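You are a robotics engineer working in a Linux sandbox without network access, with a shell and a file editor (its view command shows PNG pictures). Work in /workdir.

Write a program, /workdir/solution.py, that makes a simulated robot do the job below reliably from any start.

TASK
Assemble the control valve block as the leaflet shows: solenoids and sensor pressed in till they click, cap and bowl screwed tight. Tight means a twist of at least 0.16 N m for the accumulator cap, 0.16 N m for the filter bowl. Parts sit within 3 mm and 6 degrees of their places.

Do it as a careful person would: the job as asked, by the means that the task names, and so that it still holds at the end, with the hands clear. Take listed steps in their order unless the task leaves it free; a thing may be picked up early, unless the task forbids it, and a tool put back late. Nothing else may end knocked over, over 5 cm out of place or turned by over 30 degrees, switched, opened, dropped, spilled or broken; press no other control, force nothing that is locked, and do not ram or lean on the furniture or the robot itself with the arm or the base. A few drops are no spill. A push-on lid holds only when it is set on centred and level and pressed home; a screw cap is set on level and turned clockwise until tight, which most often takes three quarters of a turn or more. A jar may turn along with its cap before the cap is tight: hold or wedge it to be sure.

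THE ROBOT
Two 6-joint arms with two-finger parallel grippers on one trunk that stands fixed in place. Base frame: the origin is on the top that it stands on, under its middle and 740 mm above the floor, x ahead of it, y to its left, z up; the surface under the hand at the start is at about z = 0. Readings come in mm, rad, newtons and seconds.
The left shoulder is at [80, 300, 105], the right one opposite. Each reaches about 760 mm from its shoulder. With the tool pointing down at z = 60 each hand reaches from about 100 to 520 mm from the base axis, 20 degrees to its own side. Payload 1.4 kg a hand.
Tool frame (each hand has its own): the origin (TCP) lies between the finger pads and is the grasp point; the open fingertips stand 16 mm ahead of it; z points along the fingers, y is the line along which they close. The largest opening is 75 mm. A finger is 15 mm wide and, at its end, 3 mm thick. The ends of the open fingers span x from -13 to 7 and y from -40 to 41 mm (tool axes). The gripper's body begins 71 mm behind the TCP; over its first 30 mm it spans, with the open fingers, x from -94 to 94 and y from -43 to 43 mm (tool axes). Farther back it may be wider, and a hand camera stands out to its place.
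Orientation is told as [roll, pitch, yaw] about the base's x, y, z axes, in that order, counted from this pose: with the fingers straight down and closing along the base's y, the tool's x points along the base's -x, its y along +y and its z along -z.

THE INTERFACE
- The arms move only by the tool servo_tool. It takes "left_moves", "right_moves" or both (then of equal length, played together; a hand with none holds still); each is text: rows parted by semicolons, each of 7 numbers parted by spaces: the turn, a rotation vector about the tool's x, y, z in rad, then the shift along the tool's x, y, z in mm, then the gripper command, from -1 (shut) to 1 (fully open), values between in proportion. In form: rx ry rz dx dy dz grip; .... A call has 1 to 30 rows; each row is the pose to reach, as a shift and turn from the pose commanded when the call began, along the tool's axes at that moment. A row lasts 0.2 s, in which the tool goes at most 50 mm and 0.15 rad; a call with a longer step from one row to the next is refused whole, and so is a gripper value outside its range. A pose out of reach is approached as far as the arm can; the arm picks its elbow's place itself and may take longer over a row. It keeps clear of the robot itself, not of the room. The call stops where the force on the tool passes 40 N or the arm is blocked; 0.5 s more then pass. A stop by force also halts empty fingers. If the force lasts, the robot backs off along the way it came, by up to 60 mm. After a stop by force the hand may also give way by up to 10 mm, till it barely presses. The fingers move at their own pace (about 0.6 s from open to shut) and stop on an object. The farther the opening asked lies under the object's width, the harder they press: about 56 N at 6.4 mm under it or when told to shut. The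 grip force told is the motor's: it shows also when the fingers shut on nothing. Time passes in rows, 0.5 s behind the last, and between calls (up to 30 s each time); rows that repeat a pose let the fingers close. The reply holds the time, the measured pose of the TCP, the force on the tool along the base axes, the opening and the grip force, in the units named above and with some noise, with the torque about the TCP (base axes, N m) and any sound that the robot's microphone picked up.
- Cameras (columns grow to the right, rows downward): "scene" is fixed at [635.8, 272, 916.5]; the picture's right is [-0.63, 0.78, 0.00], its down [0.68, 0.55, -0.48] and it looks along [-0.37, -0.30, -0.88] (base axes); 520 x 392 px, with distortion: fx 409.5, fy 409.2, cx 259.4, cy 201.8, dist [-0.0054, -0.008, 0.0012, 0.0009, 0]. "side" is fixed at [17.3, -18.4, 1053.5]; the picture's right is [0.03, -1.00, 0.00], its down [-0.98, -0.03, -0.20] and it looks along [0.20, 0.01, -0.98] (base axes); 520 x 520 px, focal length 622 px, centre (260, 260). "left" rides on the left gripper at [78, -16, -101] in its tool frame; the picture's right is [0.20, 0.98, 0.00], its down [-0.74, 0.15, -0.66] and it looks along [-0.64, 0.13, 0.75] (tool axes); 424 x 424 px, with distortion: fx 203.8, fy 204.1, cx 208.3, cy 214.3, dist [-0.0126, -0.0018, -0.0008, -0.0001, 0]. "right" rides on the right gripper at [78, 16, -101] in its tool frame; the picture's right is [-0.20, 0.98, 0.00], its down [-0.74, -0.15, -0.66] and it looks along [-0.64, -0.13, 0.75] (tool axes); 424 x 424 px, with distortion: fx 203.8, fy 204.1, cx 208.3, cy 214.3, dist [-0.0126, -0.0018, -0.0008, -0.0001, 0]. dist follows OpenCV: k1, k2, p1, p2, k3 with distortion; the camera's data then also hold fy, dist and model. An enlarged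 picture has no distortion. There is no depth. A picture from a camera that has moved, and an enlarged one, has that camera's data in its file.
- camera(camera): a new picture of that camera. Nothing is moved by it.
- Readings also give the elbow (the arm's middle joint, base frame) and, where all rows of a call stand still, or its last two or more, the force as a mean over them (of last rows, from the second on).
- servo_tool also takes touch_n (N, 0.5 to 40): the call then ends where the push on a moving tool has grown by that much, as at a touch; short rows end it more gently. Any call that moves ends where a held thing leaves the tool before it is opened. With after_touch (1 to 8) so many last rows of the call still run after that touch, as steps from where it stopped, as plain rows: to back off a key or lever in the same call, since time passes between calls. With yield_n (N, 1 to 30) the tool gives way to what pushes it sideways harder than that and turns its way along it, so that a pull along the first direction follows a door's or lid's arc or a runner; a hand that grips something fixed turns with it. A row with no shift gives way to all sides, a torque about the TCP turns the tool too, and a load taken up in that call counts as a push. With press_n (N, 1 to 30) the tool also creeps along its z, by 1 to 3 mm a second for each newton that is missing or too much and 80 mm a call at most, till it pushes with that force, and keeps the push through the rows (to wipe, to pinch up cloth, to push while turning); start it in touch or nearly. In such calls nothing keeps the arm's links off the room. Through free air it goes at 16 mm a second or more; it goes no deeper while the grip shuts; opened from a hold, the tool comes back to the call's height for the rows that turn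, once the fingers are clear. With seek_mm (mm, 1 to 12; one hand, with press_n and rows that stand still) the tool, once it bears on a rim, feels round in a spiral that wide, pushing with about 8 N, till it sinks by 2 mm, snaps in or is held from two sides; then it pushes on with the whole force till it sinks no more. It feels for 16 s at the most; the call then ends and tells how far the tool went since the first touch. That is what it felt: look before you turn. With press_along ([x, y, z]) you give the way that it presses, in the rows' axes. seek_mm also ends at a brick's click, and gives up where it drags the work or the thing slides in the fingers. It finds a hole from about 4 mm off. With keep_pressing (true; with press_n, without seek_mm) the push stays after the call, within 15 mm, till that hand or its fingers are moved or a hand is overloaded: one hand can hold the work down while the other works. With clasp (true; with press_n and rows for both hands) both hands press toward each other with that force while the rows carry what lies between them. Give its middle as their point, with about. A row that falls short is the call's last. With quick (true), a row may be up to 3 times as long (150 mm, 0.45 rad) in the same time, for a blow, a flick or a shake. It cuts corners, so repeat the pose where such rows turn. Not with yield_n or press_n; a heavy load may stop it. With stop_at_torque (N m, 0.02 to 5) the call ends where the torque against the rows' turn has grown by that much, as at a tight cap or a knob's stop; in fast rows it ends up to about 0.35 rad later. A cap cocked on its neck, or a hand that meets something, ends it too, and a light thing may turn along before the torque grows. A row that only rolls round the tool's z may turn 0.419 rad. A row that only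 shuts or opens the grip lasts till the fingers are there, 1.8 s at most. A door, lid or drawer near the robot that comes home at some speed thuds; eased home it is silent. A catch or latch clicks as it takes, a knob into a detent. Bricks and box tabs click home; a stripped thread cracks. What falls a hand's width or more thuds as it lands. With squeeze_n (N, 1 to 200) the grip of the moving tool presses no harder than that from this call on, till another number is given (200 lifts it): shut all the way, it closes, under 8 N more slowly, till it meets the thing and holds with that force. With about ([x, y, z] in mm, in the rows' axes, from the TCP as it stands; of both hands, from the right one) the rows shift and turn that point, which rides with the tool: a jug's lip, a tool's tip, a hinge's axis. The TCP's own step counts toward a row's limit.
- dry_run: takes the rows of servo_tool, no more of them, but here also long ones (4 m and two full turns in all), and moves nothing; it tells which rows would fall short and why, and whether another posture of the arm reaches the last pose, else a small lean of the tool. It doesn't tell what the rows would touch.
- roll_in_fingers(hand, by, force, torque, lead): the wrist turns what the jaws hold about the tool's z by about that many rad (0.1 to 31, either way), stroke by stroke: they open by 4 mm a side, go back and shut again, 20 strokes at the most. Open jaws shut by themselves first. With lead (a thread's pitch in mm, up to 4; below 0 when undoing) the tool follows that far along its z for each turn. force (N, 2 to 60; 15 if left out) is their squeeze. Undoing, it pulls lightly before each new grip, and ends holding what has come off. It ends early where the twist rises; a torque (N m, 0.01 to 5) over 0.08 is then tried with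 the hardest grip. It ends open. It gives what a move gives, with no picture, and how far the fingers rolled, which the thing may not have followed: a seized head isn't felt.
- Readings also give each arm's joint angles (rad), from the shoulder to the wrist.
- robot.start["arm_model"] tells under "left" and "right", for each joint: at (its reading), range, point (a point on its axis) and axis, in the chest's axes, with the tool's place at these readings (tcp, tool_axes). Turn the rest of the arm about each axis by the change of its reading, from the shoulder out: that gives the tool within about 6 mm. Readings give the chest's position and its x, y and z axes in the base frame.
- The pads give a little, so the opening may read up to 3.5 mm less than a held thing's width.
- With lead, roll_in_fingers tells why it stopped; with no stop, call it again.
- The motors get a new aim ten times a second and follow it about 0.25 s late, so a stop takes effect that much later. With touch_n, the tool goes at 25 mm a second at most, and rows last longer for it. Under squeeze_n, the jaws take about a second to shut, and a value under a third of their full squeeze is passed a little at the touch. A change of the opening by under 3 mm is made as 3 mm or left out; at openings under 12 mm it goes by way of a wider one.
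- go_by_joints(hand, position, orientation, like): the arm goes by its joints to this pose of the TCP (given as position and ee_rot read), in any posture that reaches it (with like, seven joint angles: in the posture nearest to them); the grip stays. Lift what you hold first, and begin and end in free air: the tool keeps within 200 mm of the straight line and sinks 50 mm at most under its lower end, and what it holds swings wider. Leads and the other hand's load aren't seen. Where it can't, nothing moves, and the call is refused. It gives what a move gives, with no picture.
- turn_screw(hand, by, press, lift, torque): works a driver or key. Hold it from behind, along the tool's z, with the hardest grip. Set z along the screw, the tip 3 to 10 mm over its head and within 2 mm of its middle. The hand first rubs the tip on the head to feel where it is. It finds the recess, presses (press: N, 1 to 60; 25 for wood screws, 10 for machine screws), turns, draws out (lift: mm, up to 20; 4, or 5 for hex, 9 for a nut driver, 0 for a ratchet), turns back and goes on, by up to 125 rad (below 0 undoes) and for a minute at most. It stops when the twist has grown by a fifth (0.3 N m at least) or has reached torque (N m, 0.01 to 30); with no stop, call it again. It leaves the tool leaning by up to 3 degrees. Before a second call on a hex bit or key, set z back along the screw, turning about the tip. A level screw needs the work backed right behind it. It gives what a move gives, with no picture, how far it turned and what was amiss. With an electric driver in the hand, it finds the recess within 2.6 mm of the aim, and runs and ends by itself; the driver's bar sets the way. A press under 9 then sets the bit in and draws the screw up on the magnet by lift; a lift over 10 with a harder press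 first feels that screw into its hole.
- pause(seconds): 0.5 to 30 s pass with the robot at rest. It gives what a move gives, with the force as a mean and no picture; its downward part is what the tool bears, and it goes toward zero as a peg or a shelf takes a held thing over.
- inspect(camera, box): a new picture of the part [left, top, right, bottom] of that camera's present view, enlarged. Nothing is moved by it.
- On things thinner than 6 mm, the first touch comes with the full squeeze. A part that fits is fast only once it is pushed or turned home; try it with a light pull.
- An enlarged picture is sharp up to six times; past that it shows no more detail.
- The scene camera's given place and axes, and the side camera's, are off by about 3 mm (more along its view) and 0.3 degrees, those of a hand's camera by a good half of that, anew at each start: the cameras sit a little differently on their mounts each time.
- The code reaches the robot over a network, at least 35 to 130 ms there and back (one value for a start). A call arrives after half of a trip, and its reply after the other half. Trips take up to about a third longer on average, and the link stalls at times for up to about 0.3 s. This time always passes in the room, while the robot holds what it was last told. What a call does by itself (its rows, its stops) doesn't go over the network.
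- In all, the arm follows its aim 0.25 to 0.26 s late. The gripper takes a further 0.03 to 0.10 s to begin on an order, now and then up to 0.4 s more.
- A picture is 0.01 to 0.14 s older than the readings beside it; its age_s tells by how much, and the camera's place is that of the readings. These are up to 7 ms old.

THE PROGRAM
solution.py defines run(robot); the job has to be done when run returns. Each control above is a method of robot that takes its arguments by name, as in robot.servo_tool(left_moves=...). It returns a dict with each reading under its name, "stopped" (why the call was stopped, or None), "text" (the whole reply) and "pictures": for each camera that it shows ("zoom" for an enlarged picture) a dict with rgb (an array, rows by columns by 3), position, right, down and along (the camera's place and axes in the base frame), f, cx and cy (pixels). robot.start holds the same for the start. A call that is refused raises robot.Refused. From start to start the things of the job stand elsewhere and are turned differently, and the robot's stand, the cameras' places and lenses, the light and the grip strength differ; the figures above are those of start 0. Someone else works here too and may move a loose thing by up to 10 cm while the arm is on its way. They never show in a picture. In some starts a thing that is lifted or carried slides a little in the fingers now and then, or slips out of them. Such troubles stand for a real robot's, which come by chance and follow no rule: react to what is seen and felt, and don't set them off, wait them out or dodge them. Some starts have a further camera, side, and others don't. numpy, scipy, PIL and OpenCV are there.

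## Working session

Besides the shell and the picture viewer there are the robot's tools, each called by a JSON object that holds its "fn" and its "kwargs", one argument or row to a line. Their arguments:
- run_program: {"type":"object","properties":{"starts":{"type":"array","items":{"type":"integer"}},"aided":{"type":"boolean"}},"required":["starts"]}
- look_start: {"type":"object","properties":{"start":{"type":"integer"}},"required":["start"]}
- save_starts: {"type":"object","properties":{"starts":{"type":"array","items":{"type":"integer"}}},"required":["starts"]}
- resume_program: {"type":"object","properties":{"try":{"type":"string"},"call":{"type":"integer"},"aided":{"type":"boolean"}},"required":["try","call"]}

Start 0 reads:
t: 0.0
left_position: [397.4, 297.4, 113.5]
left_ee_rot: [-0.002, 0.021, 0.002]
left_contact_force: [0.1, 0.0, 0.6]
left_wrist_torque: [-0.02, 0.02, 0.04]
left_grip_width: 75.0
left_grasp_force: 0.2
left_joint angles: [0.007, 0.449, 0.0, 1.323, 1.391, 1.569, 0.007]
left_elbow: [195.0, 298.9, 342.8]
right_position: [398.0, -296.9, 120.2]
right_ee_rot: [0.004, 0.03, 0.003]
right_contact_force: [0.7, 0.1, -0.7]
right_wrist_torque: [-0.01, -0.03, 0.01]
right_grip_width: 75.0
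right_grasp_force: 0.0
right_joint angles: [0.007, 0.461, 0.0, 1.279, 1.431, 1.567, 0.002]
right_elbow: [198.1, -299.0, 340.9]
chest position: [-0.0, -0.1, 105.0]
chest axes: [[1.0, 0.0, 0.0], [0.0, 1.0, 0.0], [0.0, 0.0, 1.0]]
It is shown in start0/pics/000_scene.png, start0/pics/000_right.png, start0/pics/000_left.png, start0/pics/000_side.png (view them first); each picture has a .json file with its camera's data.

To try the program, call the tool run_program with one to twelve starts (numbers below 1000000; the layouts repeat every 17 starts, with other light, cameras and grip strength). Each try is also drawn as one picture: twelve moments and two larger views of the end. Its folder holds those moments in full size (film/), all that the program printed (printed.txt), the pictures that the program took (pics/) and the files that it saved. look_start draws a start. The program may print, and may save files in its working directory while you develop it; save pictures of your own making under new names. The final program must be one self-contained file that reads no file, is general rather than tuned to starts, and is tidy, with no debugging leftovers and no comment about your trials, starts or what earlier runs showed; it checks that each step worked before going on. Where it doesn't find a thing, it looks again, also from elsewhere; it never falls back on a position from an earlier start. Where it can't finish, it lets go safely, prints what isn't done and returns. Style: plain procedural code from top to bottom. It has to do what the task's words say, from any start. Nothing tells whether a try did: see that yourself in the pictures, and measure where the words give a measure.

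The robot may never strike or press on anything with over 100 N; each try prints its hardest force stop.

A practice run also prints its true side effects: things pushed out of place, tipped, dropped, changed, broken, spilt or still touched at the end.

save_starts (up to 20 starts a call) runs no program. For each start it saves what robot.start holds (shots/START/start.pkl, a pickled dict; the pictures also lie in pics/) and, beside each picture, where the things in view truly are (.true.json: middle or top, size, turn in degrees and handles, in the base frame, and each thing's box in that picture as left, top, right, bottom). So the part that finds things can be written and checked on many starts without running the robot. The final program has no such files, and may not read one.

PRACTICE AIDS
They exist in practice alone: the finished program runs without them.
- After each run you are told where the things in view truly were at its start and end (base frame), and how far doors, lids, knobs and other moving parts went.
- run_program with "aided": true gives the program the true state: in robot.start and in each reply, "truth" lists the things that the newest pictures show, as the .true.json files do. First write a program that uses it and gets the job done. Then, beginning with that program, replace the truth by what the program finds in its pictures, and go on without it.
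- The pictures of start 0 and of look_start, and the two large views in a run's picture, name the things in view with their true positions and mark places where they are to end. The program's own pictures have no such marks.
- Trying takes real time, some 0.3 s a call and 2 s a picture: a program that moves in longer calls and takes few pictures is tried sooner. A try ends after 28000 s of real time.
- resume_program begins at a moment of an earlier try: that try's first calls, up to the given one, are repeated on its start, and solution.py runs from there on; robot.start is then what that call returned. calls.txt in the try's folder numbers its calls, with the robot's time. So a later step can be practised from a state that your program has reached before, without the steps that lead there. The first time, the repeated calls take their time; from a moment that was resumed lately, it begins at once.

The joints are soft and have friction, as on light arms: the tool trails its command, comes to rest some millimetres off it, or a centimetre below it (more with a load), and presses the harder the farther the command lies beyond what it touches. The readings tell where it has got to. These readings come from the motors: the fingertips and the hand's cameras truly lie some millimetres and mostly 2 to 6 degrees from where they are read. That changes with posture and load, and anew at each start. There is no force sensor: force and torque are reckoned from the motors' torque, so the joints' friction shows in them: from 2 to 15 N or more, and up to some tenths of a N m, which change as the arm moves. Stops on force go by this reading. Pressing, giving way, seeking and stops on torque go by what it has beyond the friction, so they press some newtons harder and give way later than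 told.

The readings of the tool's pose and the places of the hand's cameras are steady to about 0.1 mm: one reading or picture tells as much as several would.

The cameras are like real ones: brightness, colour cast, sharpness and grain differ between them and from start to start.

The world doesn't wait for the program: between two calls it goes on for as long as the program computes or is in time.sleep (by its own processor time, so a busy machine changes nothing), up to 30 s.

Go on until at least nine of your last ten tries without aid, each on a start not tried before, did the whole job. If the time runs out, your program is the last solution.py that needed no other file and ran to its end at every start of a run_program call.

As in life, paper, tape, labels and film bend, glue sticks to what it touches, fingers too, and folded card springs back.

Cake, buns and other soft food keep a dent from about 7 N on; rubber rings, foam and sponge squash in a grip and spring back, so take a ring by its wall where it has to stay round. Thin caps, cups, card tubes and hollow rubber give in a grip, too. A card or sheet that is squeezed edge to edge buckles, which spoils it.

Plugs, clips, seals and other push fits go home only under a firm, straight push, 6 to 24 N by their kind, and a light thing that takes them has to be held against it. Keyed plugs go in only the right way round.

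```bash
cd /workdir; ls -laR . | head -50; cat start0/pics/*.json; nproc; free -g; python3 -V
```

```text
.:
total 16
drwxr-xr-x  4 agent agent 4096 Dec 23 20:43 .
drwxr-xr-x 22 root  root  4096 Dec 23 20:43 ..
drwxr-xr-x  2 agent agent 4096 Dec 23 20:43 pics
drwxr-xr-x  3 agent agent 4096 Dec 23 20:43 start0

./pics:
total 8
drwxr-xr-x 2 agent agent 4096 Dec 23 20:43 .
drwxr-xr-x 4 agent agent 4096 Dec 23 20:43 ..

./start0:
total 12
drwxr-xr-x 3 agent agent 4096 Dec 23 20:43 .
drwxr-xr-x 4 agent agent 4096 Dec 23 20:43 ..
drwxr-xr-x 2 agent agent 4096 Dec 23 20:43 pics

./start0/pics:
total 1264
drwxr-xr-x 2 agent agent   4096 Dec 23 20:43 .
drwxr-xr-x 3 agent agent   4096 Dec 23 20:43 ..
-rw-r--r-- 1 agent agent    275 Jan  1  1970 000_left.json
-rw-r--r-- 1 agent agent 241389 Jan  1  1970 000_left.png
-rw-r--r-- 1 agent agent    277 Jan  1  1970 000_right.json
-rw-r--r-- 1 agent agent 293228 Jan  1  1970 000_right.png
-rw-r--r-- 1 agent agent    273 Jan  1  1970 000_scene.json
-rw-r--r-- 1 agent agent 291351 Jan  1  1970 000_scene.png
-rw-r--r-- 1 agent agent    193 Jan  1  1970 000_side.json
-rw-r--r-- 1 agent agent 435637 Jan  1  1970 000_side.png
{"position": [322.4, 281.5, 215.8], "right": [-0.2051, 0.9787, 0.0023], "down": [0.7511, 0.1559, 0.6415], "along": [0.6275, 0.1333, -0.7671], "f": 203.8, "cx": 208.3, "cy": 214.3, "fy": 204.1, "dist": [-0.0126, -0.0018, -0.0008, -0.0001, 0], "model": "radial", "age_s": 0.04}{"position": [323.2, -280.8, 224.0], "right": [0.1977, 0.9802, -0.0022], "down": [0.7582, -0.1515, 0.6342], "along": [0.6213, -0.127, -0.7731], "f": 203.8, "cx": 208.3, "cy": 214.3, "fy": 204.1, "dist": [-0.0126, -0.0018, -0.0008, -0.0001, 0], "model": "radial", "age_s": 0.03}{"position": [635.8, 272.0, 916.5], "right": [-0.6256, 0.7801, 0.0], "down":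 [0.6844, 0.5489, -0.4799], "along": [-0.3744, -0.3003, -0.8773], "f": 409.5, "cx": 259.4, "cy": 201.8, "fy": 409.2, "dist": [-0.0054, -0.008, 0.0012, 0.0009, 0], "model": "radial", "age_s": 0.087}{"position": [17.3, -18.4, 1053.5], "right": [0.0266, -0.9996, 0.0], "down": [-0.9797, -0.0261, -0.1989], "along": [0.1988, 0.0053, -0.98], "f": 622.3, "cx": 260.0, "cy": 260.0, "age_s": 0.047}2
               total        used        free      shared  buff/cache   available
Mem:               3           0           3           0           0           3
Swap:              0           0           0
Python 3.13.15
```

View /workdir/start0/pics/000_scene.png

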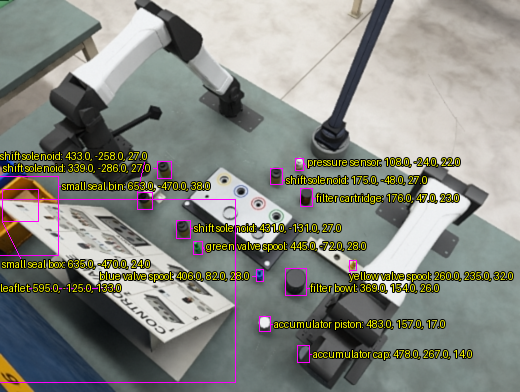

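View /workdir/start0/pics/000_side.png

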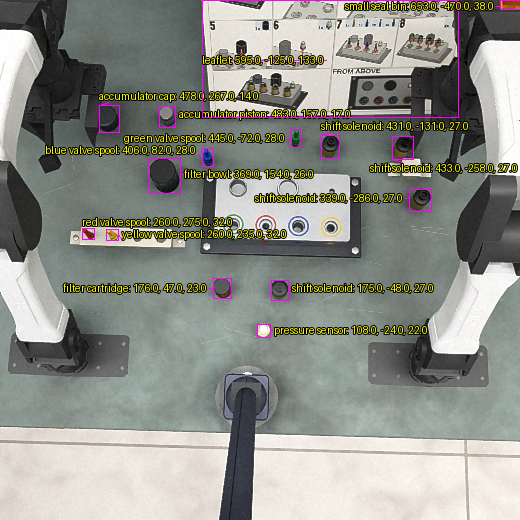

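View /workdir/start0/pics/000_left.png

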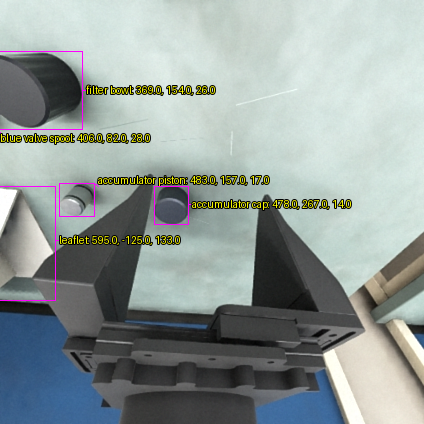

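View /workdir/start0/pics/000_right.png

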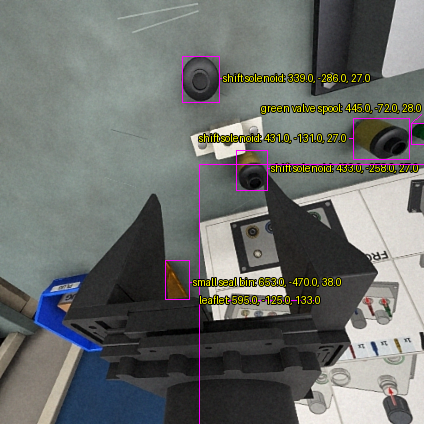

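{"fn": "save_starts", "kwargs": {
  "starts": [0,1,2,3,4,5,6,7,8,9,10,11,12,13,14,15,16]
}}

```text
shots/0: start.pkl, pics/000_scene.true.json, pics/000_right.true.json, pics/000_left.true.json, pics/000_side.true.json
shots/1: start.pkl, pics/000_scene.true.json, pics/000_right.true.json, pics/000_left.true.json, pics/000_side.true.json
shots/2: start.pkl, pics/000_scene.true.json, pics/000_right.true.json, pics/000_left.true.json, pics/000_side.true.json
shots/3: start.pkl, pics/000_scene.true.json, pics/000_right.true.json, pics/000_left.true.json, pics/000_side.true.json
shots/4: start.pkl, pics/000_scene.true.json, pics/000_right.true.json, pics/000_left.true.json, pics/000_side.true.json
shots/5: start.pkl, pics/000_scene.true.json, pics/000_right.true.json, pics/000_left.true.json, pics/000_side.true.json
shots/6: start.pkl, pics/000_scene.true.json, pics/000_right.true.json, pics/000_left.true.json, pics/000_side.true.json
shots/7: start.pkl, pics/000_scene.true.json, pics/000_right.true.json, pics/000_left.true.json, pics/000_side.true.json
shots/8: start.pkl, pics/000_scene.true.json, pics/000_right.true.json, pics/000_left.true.json, pics/000_side.true.json
shots/9: start.pkl, pics/000_scene.true.json, pics/000_right.true.json, pics/000_left.true.json, pics/000_side.true.json
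shots/10: start.pkl, pics/000_scene.true.json, pics/000_right.true.json, pics/000_left.true.json, pics/000_side.true.json
shots/11: start.pkl, pics/000_scene.true.json, pics/000_right.true.json, pics/000_left.true.json, pics/000_side.true.json
shots/12: start.pkl, pics/000_scene.true.json, pics/000_right.true.json, pics/000_left.true.json, pics/000_side.true.json
shots/13: start.pkl, pics/000_scene.true.json, pics/000_right.true.json, pics/000_left.true.json, pics/000_side.true.json
shots/14: start.pkl, pics/000_scene.true.json, pics/000_right.true.json, pics/000_left.true.json, pics/000_side.true.json
shots/15: start.pkl, pics/000_scene.true.json, pics/000_right.true.json, pics/000_left.true.json, pics/000_side.true.json
shots/16: start.pkl, pics/000_scene.true.json, pics/000_right.true.json, pics/000_left.true.json, pics/000_side.true.json
```

```bash
cd /workdir; ls -R shots/0; cat shots/0/pics/000_side.true.json; echo; python3 -c "
import pickle
s=pickle.load(open('shots/0/start.pkl','rb'))
for k,v in s.items():
    if k=='pictures':
        for c,p in v.items(): print(c,{a:(b if a!='rgb' else b.shape) for a,b in p.items()})
    else: print(k,v)
"; pip list 2>/dev/null
```

```text
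shots/0:
pics
start.pkl

shots/0/pics:
000_left.json
000_left.png
000_left.true.json
000_right.json
000_right.png
000_right.true.json
000_scene.json
000_scene.png
000_scene.true.json
000_side.json
000_side.png
000_side.true.json
{"time_s": 0.0, "things": [{"name": "green valve spool", "centre": [445.0, -72.0, 28.0], "size": [14.0, 14.0, 56.0], "yaw": -124.0, "tilt": 0, "foot_top_z": [0.0, 56.0], "box": [291, 129, 300, 147]}, {"name": "red valve spool", "centre": [260.0, 275.0, 32.0], "size": [10.0, 10.0, 56.0], "yaw": -90.0, "tilt": 0, "foot_top_z": [4.0, 60.0], "box": [82, 228, 94, 239]}, {"name": "blue valve spool", "centre": [406.0, 82.0, 28.0], "size": [16.0, 16.0, 56.0], "yaw": 60.0, "tilt": 0, "foot_top_z": [0.0, 56.0], "box": [202, 148, 213, 166]}, {"name": "yellow valve spool", "centre": [260.0, 235.0, 32.0], "size": [12.0, 12.0, 56.0], "yaw": -90.0, "tilt": 0, "foot_top_z": [4.0, 60.0], "box": [106, 229, 118, 240]}, {"name": "accumulator piston", "centre": [483.0, 157.0, 17.0], "size": [24.0, 24.0, 34.0], "yaw": 163.0, "tilt": 0, "foot_top_z": [0.0, 34.0], "box": [159, 106, 175, 127]}, {"name": "filter cartridge", "centre": [176.0, 47.0, 23.0], "size": [28.0, 28.0, 45.0], "yaw": -176.0, "tilt": 0, "foot_top_z": [0.0, 45.0], "box": [213, 278, 231, 298]}, {"name": "shift solenoid", "centre": [175.0, -48.0, 27.0], "size": [28.0, 28.0, 53.0], "yaw": 51.0, "tilt": 0, "foot_top_z": [0.0, 53.0], "box": [271, 280, 288, 300]}, {"name": "shift solenoid", "centre": [431.0, -131.0, 27.0], "size": [28.0, 28.0, 53.0], "yaw": -118.0, "tilt": 0, "foot_top_z": [0.0, 53.0], "box": [321, 135, 339, 158]}, {"name": "shift solenoid", "centre": [339.0, -286.0, 27.0], "size": [28.0, 28.0, 53.0], "yaw": -105.0, "tilt": 0, "foot_top_z": [0.0, 53.0], "box": [409, 189, 431, 211]}, {"name":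 "shift solenoid", "centre": [433.0, -258.0, 27.0], "size": [28.0, 28.0, 53.0], "yaw": 65.0, "tilt": 0, "foot_top_z": [0.0, 53.0], "box": [392, 136, 413, 159]}, {"name": "accumulator cap", "centre": [478.0, 267.0, 14.0], "size": [39.0, 39.0, 28.0], "yaw": -172.0, "tilt": 0, "foot_top_z": [0.0, 28.0], "box": [99, 105, 119, 132]}, {"name": "filter bowl", "centre": [369.0, 154.0, 26.0], "size": [45.0, 45.0, 52.0], "yaw": -75.0, "tilt": 0, "foot_top_z": [0.0, 52.0], "box": [149, 158, 180, 193]}, {"name": "pressure sensor", "centre": [108.0, -24.0, 22.0], "size": [21.0, 21.0, 44.0], "yaw": -28.0, "tilt": 0, "foot_top_z": [0.0, 44.0], "box": [257, 324, 270, 337]}, {"name": "leaflet", "centre": [595.0, -125.0, 133.0], "size": [420.0, 193.0, 265.0], "yaw": -87.0, "tilt": 0, "foot_top_z": [0.0, 265.0], "box": [202, 0, 458, 117]}, {"name": "small seal box", "centre": [635.0, -470.0, 24.0], "size": [70.0, 70.0, 40.0], "yaw": -92.0, "tilt": 0, "foot_top_z": [4.0, 44.0]}, {"name": "small seal bin", "centre": [653.0, -470.0, 38.0], "size": [97.0, 161.0, 75.0], "yaw": -91.0, "tilt": 0, "foot_top_z": [0.0, 75.0], "box": [500, 0, 520, 9]}]}
stopped None
text t: 0.0
left_position: [397.4, 297.4, 113.5]
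left_ee_rot: [-0.002, 0.021, 0.002]
left_contact_force: [0.1, 0.0, 0.6]
left_wrist_torque: [-0.02, 0.02, 0.04]
left_grip_width: 75.0
left_grasp_force: 0.2
left_joint angles: [0.007, 0.449, 0.0, 1.323, 1.391, 1.569, 0.007]
left_elbow: [195.0, 298.9, 342.8]
right_position: [398.0, -296.9, 120.2]
right_ee_rot: [0.004, 0.03, 0.003]
right_contact_force: [0.7, 0.1, -0.7]
right_wrist_torque: [-0.01, -0.03, 0.01]
right_grip_width: 75.0
right_grasp_force: 0.0
right_joint angles: [0.007, 0.461, 0.0, 1.279, 1.431, 1.567, 0.002]
right_elbow: [198.1, -299.0, 340.9]
chest position: [-0.0, -0.1, 105.0]
chest axes: [[1.0, 0.0, 0.0], [0.0, 1.0, 0.0], [0.0, 0.0, 1.0]]
t 0.0
left_position [397.4, 297.4, 113.5]
left_ee_rot [-0.002, 0.021, 0.002]
left_contact_force [0.1, 0.0, 0.6]
left_wrist_torque [-0.02, 0.02, 0.04]
left_grip_width 75.0
left_grasp_force 0.2
left_joint angles [0.007, 0.449, 0.0, 1.323, 1.391, 1.569, 0.007]
left_elbow [195.0, 298.9, 342.8]
right_position [398.0, -296.9, 120.2]
right_ee_rot [0.004, 0.03, 0.003]
right_contact_force [0.7, 0.1, -0.7]
right_wrist_torque [-0.01, -0.03, 0.01]
right_grip_width 75.0
right_grasp_force 0.0
right_joint angles [0.007, 0.461, 0.0, 1.279, 1.431, 1.567, 0.002]
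right_elbow [198.1, -299.0, 340.9]
chest position [-0.0, -0.1, 105.0]
chest axes [[1.0, 0.0, 0.0], [0.0, 1.0, 0.0], [0.0, 0.0, 1.0]]
scene {'position': array([635.8, 272. , 916.5]), 'right': array([-0.6256,  0.7801,  0.    ]), 'down': array([ 0.6844,  0.5489, -0.4799]), 'along': array([-0.3744, -0.3003, -0.8773]), 'f': 409.5, 'cx': 259.4, 'cy': 201.8, 'fy': 409.2, 'dist': array([-0.0054, -0.008 ,  0.0012,  0.0009,  0.    ]), 'model': 'radial', 'age_s': 0.087, 'rgb': (392, 520, 3)}
right {'position': array([ 323.2, -280.8,  224. ]), 'right': array([ 0.1977,  0.9802, -0.0022]), 'down': array([ 0.7582, -0.1515,  0.6342]), 'along': array([ 0.6213, -0.127 , -0.7731]), 'f': 203.8, 'cx': 208.3, 'cy': 214.3, 'fy': 204.1, 'dist': array([-0.0126, -0.0018, -0.0008, -0.0001,  0.    ]), 'model': 'radial', 'age_s': 0.03, 'rgb': (424, 424, 3)}
left {'position': array([322.4, 281.5, 215.8]), 'right': array([-0.2051,  0.9787,  0.0023]), 'down': array([0.7511, 0.1559, 0.6415]), 'along': array([ 0.6275,  0.1333, -0.7671]), 'f': 203.8, 'cx': 208.3, 'cy': 214.3, 'fy': 204.1, 'dist': array([-0.0126, -0.0018, -0.0008, -0.0001,  0.    ]), 'model': 'radial', 'age_s': 0.04, 'rgb': (424, 424, 3)}
side {'position': array([  17.3,  -18.4, 1053.5]), 'right': array([ 0.0266, -0.9996,  0.    ]), 'down': array([-0.9797, -0.0261, -0.1989]), 'along': array([ 0.1988,  0.0053, -0.98  ]), 'f': 622.3, 'cx': 260.0, 'cy': 260.0, 'age_s': 0.047, 'rgb': (520, 520, 3)}
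arm_model {'left': {'at': [0.00611, 0.4489, 0.0, 1.32261, 1.39138, 1.56923, 0.00698], 'range': [[-2.58309, 3.01942], [-1.53589, 2.05949], [0.0, 0.0], [0.03491, 3.05433], [-1.53589, 1.53589], [0.03491, 3.10669], [-2.05949, 2.05949]], 'point': [[60.0, 300.0, -40.9], [80.0, 299.9, 0.0], [80.0, 299.9, 0.0], [194.6, 299.2, 237.9], [446.6, 297.6, 247.8], [484.5, 297.4, 173.0], [444.3, 297.6, 138.5]], 'axis': [[0.0, 0.0, -1.0], [0.0061, 1.0, 0.0], [0.0, 0.0, 0.0], [0.0061, 1.0, 0.0], [0.0061, 1.0, 0.0], [0.9998, -0.0061, -0.0214], [0.0214, 0.0014, 0.9998]], 'slides': [False, False, False, False, False, False, False], 'tcp': [397.5, 297.4, 8.5], 'tool_axes': [[-0.9998, -0.0009, 0.0214], [-0.001, 1.0, -0.0014], [-0.0214, -0.0014, -0.9998]]}, 'right': {'at': [0.00663, 0.46129, 0.0, 1.2795, 1.43117, 1.56713, 0.00262], 'range': [[-2.58309, 3.01942], [-1.53589, 2.05949], [0.0, 0.0], [0.03491, 3.05433], [-1.53589, 1.53589], [0.03491, 3.10669], [-2.05949, 2.05949]], 'point': [[60.0, -300.0, -40.9], [80.0, -299.8, 0.0], [80.0, -299.8, 0.0], [197.5, -299.1, 236.4], [449.1, -297.4, 254.1], [486.4, -297.2, 179.0], [445.8, -297.3, 144.9]], 'axis': [[0.0, 0.0, 1.0], [-0.0067, 1.0, 0.0], [0.0, 0.0, 0.0], [-0.0067, 1.0, 0.0], [-0.0067, 1.0, 0.0], [-0.9995, -0.0067, 0.0303], [-0.0303, 0.0035, -0.9995]], 'slides': [False, False, False, False, False, False, False], 'tcp': [397.9, -297.0, 15.3], 'tool_axes': [[-0.9995, -0.0041, 0.0303], [-0.004, 1.0, 0.0036], [-0.0303, 0.0035, -0.9995]]}}
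```

```bash
cd /workdir; cat > solution.py <<'EOF'
import numpy as np
from PIL import Image
def run(robot):
    print(robot.start.keys())
    if 'truth' in robot.start: print(robot.start['truth'])
    print([m for m in dir(robot) if not m.startswith('_')])
    def z(cam, box, name):
        r = robot.inspect(camera=cam, box=box)
        p = r['pictures']['zoom']
        print(name, r['t'] if 't' in r else None, p['rgb'].shape, {k:v for k,v in p.items() if k!='rgb'})
        print(r['text'])
        Image.fromarray(p['rgb']).save(name+'.png')
    z('side',[195,0,335,125],'l1')
    z('side',[325,0,465,125],'l2')
    z('side',[190,130,370,290],'block')
    z('side',[60,180,200,300],'rack')
    z('scene',[0,190,130,300],'l3')
    z('scene',[90,230,240,380],'l4')
    z('scene',[170,150,320,290],'b2')
    z('right',[130,30,330,230],'r1')
EOF
python3 - <<'EOF'
from PIL import Image
import numpy as np
ims=[Image.open(f'shots/{i}/pics/000_side.png') for i in range(17)]
print([i.size for i in ims])
for k in range(2):
    W=Image.new('RGB',(520*3,520*3))
    for j,im in enumerate(ims[k*9:k*9+9]):
        W.paste(im,((j%3)*520,(j//3)*520))
    W.save(f'/tmp/side{k}.png')
EOF
```

```text
[(520, 520), (520, 520), (520, 520), (520, 520), (520, 520), (520, 520), (520, 520), (520, 520), (520, 520), (520, 520), (520, 520), (520, 520), (520, 520), (520, 520), (520, 520), (520, 520), (520, 520)]
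```

{"fn": "run_program", "kwargs": {
  "starts": [0],
  "aided": true
}}

```text
start 0: the program ran to its end; ended at 1 s after 8 calls; force stops 0; side effects: none; picture: runs/002_start0/film.png
truly, at the start (base frame, mm): green valve spool middle [445.0, -72.0, 28.0], turned -124.0 degrees; red valve spool middle [260.0, 275.0, 32.0], turned -90.0 degrees; blue valve spool middle [406.0, 82.0, 28.0], turned 60.0 degrees; yellow valve spool middle [260.0, 235.0, 32.0], turned -90.0 degrees; accumulator piston middle [483.0, 157.0, 17.0], turned 163.0 degrees; filter cartridge middle [176.0, 47.0, 23.0], turned -176.0 degrees; shift solenoid middle [175.0, -48.0, 27.0], turned 51.0 degrees; shift solenoid middle [431.0, -131.0, 27.0], turned -118.0 degrees; shift solenoid middle [339.0, -286.0, 27.0], turned -105.0 degrees; shift solenoid middle [433.0, -258.0, 27.0], turned 65.0 degrees; accumulator cap middle [478.0, 267.0, 14.0], turned -172.0 degrees; filter bowl middle [369.0, 154.0, 26.0], turned -75.0 degrees; pressure sensor middle [108.0, -24.0, 22.0], turned -28.0 degrees; leaflet middle [595.0, -125.0, 133.0], turned -87.0 degrees; small seal box middle [635.0, -470.0, 24.0], turned -92.0 degrees; small seal bin middle [653.0, -470.0, 38.0], turned -91.0 degrees
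truly, at the end (base frame, mm): green valve spool middle [445.0, -72.0, 28.0], turned -124.0 degrees; red valve spool middle [260.0, 275.0, 32.0], turned -90.0 degrees; blue valve spool middle [406.0, 82.0, 28.0], turned 60.0 degrees; yellow valve spool middle [260.0, 235.0, 32.0], turned -90.0 degrees; accumulator piston middle [483.0, 157.0, 17.0], turned 163.0 degrees; filter cartridge middle [176.0, 47.0, 23.0], turned -176.0 degrees; shift solenoid middle [175.0, -48.0, 27.0], turned 51.0 degrees; shift solenoid middle [431.0, -131.0, 27.0], turned -118.0 degrees; shift solenoid middle [339.0, -286.0, 27.0], turned -105.0 degrees; shift solenoid middle [433.0, -258.0, 27.0], turned 65.0 degrees; accumulator cap middle [478.0, 267.0, 14.0], turned -172.0 degrees; filter bowl middle [369.0, 154.0, 26.0], turned -75.0 degrees; pressure sensor middle [108.0, -24.0, 22.0], turned -28.0 degrees; leaflet middle [595.0, -125.0, 133.0], turned -87.0 degrees; small seal box middle [635.0, -470.0, 24.0], turned -92.0 degrees; small seal bin middle [653.0, -470.0, 38.0], turned -91.0 degrees
75.0], 'yaw': -91.0, 'tilt': 0, 'foot_top_z': [0.0, 75.0]}]
['Refused', 'start']
l1 None (520, 520, 3) {'position': array([  17.3,  -18.4, 1053.5]), 'right': array([ 0.0266, -0.9996,  0.    ]), 'down': array([-0.9797, -0.0261, -0.1989]), 'along': array([ 0.1988,  0.0053, -0.98  ]), 'f': 2311.4, 'cx': 241.4, 'cy': 965.7, 'age_s': 0.097}
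3.71 times; it has an f, cx and cy of its own
l2 None (520, 520, 3) {'position': array([  17.3,  -18.4, 1053.5]), 'right': array([ 0.0266, -0.9996,  0.    ]), 'down': array([-0.9797, -0.0261, -0.1989]), 'along': array([ 0.1988,  0.0053, -0.98  ]), 'f': 2311.4, 'cx': -241.4, 'cy': 965.7, 'age_s': 0.087}
3.71 times; it has an f, cx and cy of its own
block None (520, 520, 3) {'position': array([  17.3,  -18.4, 1053.5]), 'right': array([ 0.0266, -0.9996,  0.    ]), 'down': array([-0.9797, -0.0261, -0.1989]), 'along': array([ 0.1988,  0.0053, -0.98  ]), 'f': 1797.8, 'cx': 202.2, 'cy': 404.4, 'age_s': 0.067}
2.89 times; it has an f, cx and cy of its own
rack None (520, 520, 3) {'position': array([  17.3,  -18.4, 1053.5]), 'right': array([ 0.0266, -0.9996,  0.    ]), 'down': array([-0.9797, -0.0261, -0.1989]), 'along': array([ 0.1988,  0.0053, -0.98  ]), 'f': 2311.4, 'cx': 742.9, 'cy': 334.3, 'age_s': 0.078}
3.71 times; it has an f, cx and cy of its own
l3 None (392, 520, 3) {'position': array([635.8, 272. , 916.5]), 'right': array([-0.6256,  0.7801,  0.    ]), 'down': array([ 0.6844,  0.5489, -0.4799]), 'along': array([-0.3744, -0.3003, -0.8773]), 'f': 1450.4, 'cx': 951.1, 'cy': 42.6, 'age_s': 0.051}
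3.54 times; it has an f, cx and cy of its own
l4 None (392, 520, 3) {'position': array([635.8, 272. , 916.5]), 'right': array([-0.6256,  0.7801,  0.    ]), 'down': array([ 0.6844,  0.5489, -0.4799]), 'along': array([-0.3744, -0.3003, -0.8773]), 'f': 1065.8, 'cx': 506.3, 'cy': -73.4, 'age_s': 0.058}
2.60 times; it has an f, cx and cy of its own
b2 None (392, 520, 3) {'position': array([635.8, 272. , 916.5]), 'right': array([-0.6256,  0.7801,  0.    ]), 'down': array([ 0.6844,  0.5489, -0.4799]), 'along': array([-0.3744, -0.3003, -0.8773]), 'f': 1144.0, 'cx': 300.2, 'cy': 145.0, 'age_s': 0.075}
2.79 times; it has an f, cx and cy of its own
r1 None (424, 424, 3) {'position': array([ 323.3, -280.6,  224. ]), 'right': array([ 0.1971,  0.9803, -0.0021]), 'down': array([ 0.7582, -0.1511,  0.6342]), 'along': array([ 0.6215, -0.1266, -0.7731]), 'f': 425.4, 'cx': 165.5, 'cy': 390.5, 'age_s': 0.025}
2.09 times; it has an f, cx and cy of its own
```

```bash
cd /workdir; ls -R runs/002_start0; cat runs/002_start0/printed.txt | head -5; cd runs/002_start0; python3 -c "
from PIL import Image
W=Image.new('RGB',(1040,1040))
for j,n in enumerate(['l1','l2','block','rack']):
    W.paste(Image.open(n+'.png'),((j%2)*520,(j//2)*520))
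W.save('/tmp/a.png')
W=Image.new('RGB',(1040,820))
for j,n in enumerate(['l3','l4','b2','r1']):
    W.paste(Image.open(n+'.png'),((j%2)*520,(j//2)*392))
W.save('/tmp/b.png')
"
```

```text
runs/002_start0:
b2.png
block.png
calls.txt
film
film.png
l1.png
l2.png
l3.png
l4.png
pics
printed.txt
r1.png
rack.png
solution.py

runs/002_start0/film:
00_0s.png
01_0s.png
02_0s.png
03_0s.png
04_0s.png
05_0s.png
06_1s.png
07_1s.png
08_1s.png
09_1s.png
10_1s.png
11_1s.png

runs/002_start0/pics:
000_left.json
000_left.png
000_right.json
000_right.png
000_scene.json
000_scene.png
000_side.json
000_side.png
001_zoom.json
001_zoom.png
002_zoom.json
002_zoom.png
003_zoom.json
003_zoom.png
004_zoom.json
004_zoom.png
005_zoom.json
005_zoom.png
006_zoom.json
006_zoom.png
007_zoom.json
007_zoom.png
008_zoom.json
008_zoom.png
dict_keys(['stopped', 'text', 't', 'left_position', 'left_ee_rot', 'left_contact_force', 'left_wrist_torque', 'left_grip_width', 'left_grasp_force', 'left_joint angles', 'left_elbow', 'right_position', 'right_ee_rot', 'right_contact_force', 'right_wrist_torque', 'right_grip_width', 'right_grasp_force', 'right_joint angles', 'right_elbow', 'chest position', 'chest axes', 'truth', 'pictures', 'arm_model'])
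[{'name': 'green valve spool', 'centre': [445.0, -72.0, 28.0], 'size': [14.0, 14.0, 56.0], 'yaw': -124.0, 'tilt': 0, 'foot_top_z': [0.0, 56.0]}, {'name': 'red valve spool', 'centre': [260.0, 275.0, 32.0], 'size': [10.0, 10.0, 56.0], 'yaw': -90.0, 'tilt': 0, 'foot_top_z': [4.0, 60.0]}, {'name': 'blue valve spool', 'centre': [406.0, 82.0, 28.0], 'size': [16.0, 16.0, 56.0], 'yaw': 60.0, 'tilt': 0, 'foot_top_z': [0.0, 56.0]}, {'name': 'yellow valve spool', 'centre': [260.0, 235.0, 32.0], 'size': [12.0, 12.0, 56.0], 'yaw': -90.0, 'tilt': 0, 'foot_top_z': [4.0, 60.0]}, {'name': 'accumulator piston', 'centre': [483.0, 157.0, 17.0], 'size': [24.0, 24.0, 34.0], 'yaw': 163.0, 'tilt': 0, 'foot_top_z': [0.0, 34.0]}, {'name': 'filter cartridge', 'centre': [176.0, 47.0, 23.0], 'size': [28.0, 28.0, 45.0], 'yaw': -176.0, 'tilt': 0, 'foot_top_z': [0.0, 45.0]}, {'name': 'shift solenoid', 'centre': [175.0, -48.0, 27.0], 'size': [28.0, 28.0, 53.0], 'yaw': 51.0, 'tilt': 0, 'foot_top_z': [0.0, 53.0]}, {'name': 'shift solenoid', 'centre': [431.0, -131.0, 27.0], 'size': [28.0, 28.0, 53.0], 'yaw': -118.0, 'tilt': 0, 'foot_top_z': [0.0, 53.0]}, {'name': 'shift solenoid', 'centre': [339.0, -286.0, 27.0], 'size': [28.0, 28.0, 53.0], 'yaw': -105.0, 'tilt': 0, 'foot_top_z': [0.0, 53.0]}, {'name': 'shift solenoid', 'centre': [433.0, -258.0, 27.0], 'size': [28.0, 28.0, 53.0], 'yaw': 65.0, 'tilt': 0, 'foot_top_z': [0.0, 53.0]}, {'name': 'accumulator cap', 'centre': [478.0, 267.0, 14.0], 'size': [39.0, 39.0, 28.0], 'yaw': -172.0, 'tilt': 0, 'foot_top_z': [0.0, 28.0]}, {'name': 'filter bowl', 'centre': [369.0, 154.0, 26.0], 'size': [45.0, 45.0, 52.0], 'yaw': -75.0, 'tilt': 0, 'foot_top_z': [0.0, 52.0]}, {'name': 'pressure sensor', 'centre': [108.0, -24.0, 22.0], 'size': [21.0, 21.0, 44.0], 'yaw': -28.0, 'tilt':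 0, 'foot_top_z': [0.0, 44.0]}, {'name': 'leaflet', 'centre': [595.0, -125.0, 133.0], 'size': [420.0, 193.0, 265.0], 'yaw': -87.0, 'tilt': 0, 'foot_top_z': [0.0, 265.0]}, {'name': 'small seal box', 'centre': [635.0, -470.0, 24.0], 'size': [70.0, 70.0, 40.0], 'yaw': -92.0, 'tilt': 0, 'foot_top_z': [4.0, 44.0]}, {'name': 'small seal bin', 'centre': [653.0, -470.0, 38.0], 'size': [97.0, 161.0, 75.0], 'yaw': -91.0, 'tilt': 0, 'foot_top_z': [0.0, 75.0]}]
['Refused', 'start']
l1 None (520, 520, 3) {'position': array([  17.3,  -18.4, 1053.5]), 'right': array([ 0.0266, -0.9996,  0.    ]), 'down': array([-0.9797, -0.0261, -0.1989]), 'along': array([ 0.1988,  0.0053, -0.98  ]), 'f': 2311.4, 'cx': 241.4, 'cy': 965.7, 'age_s': 0.097}
3.71 times; it has an f, cx and cy of its own
```

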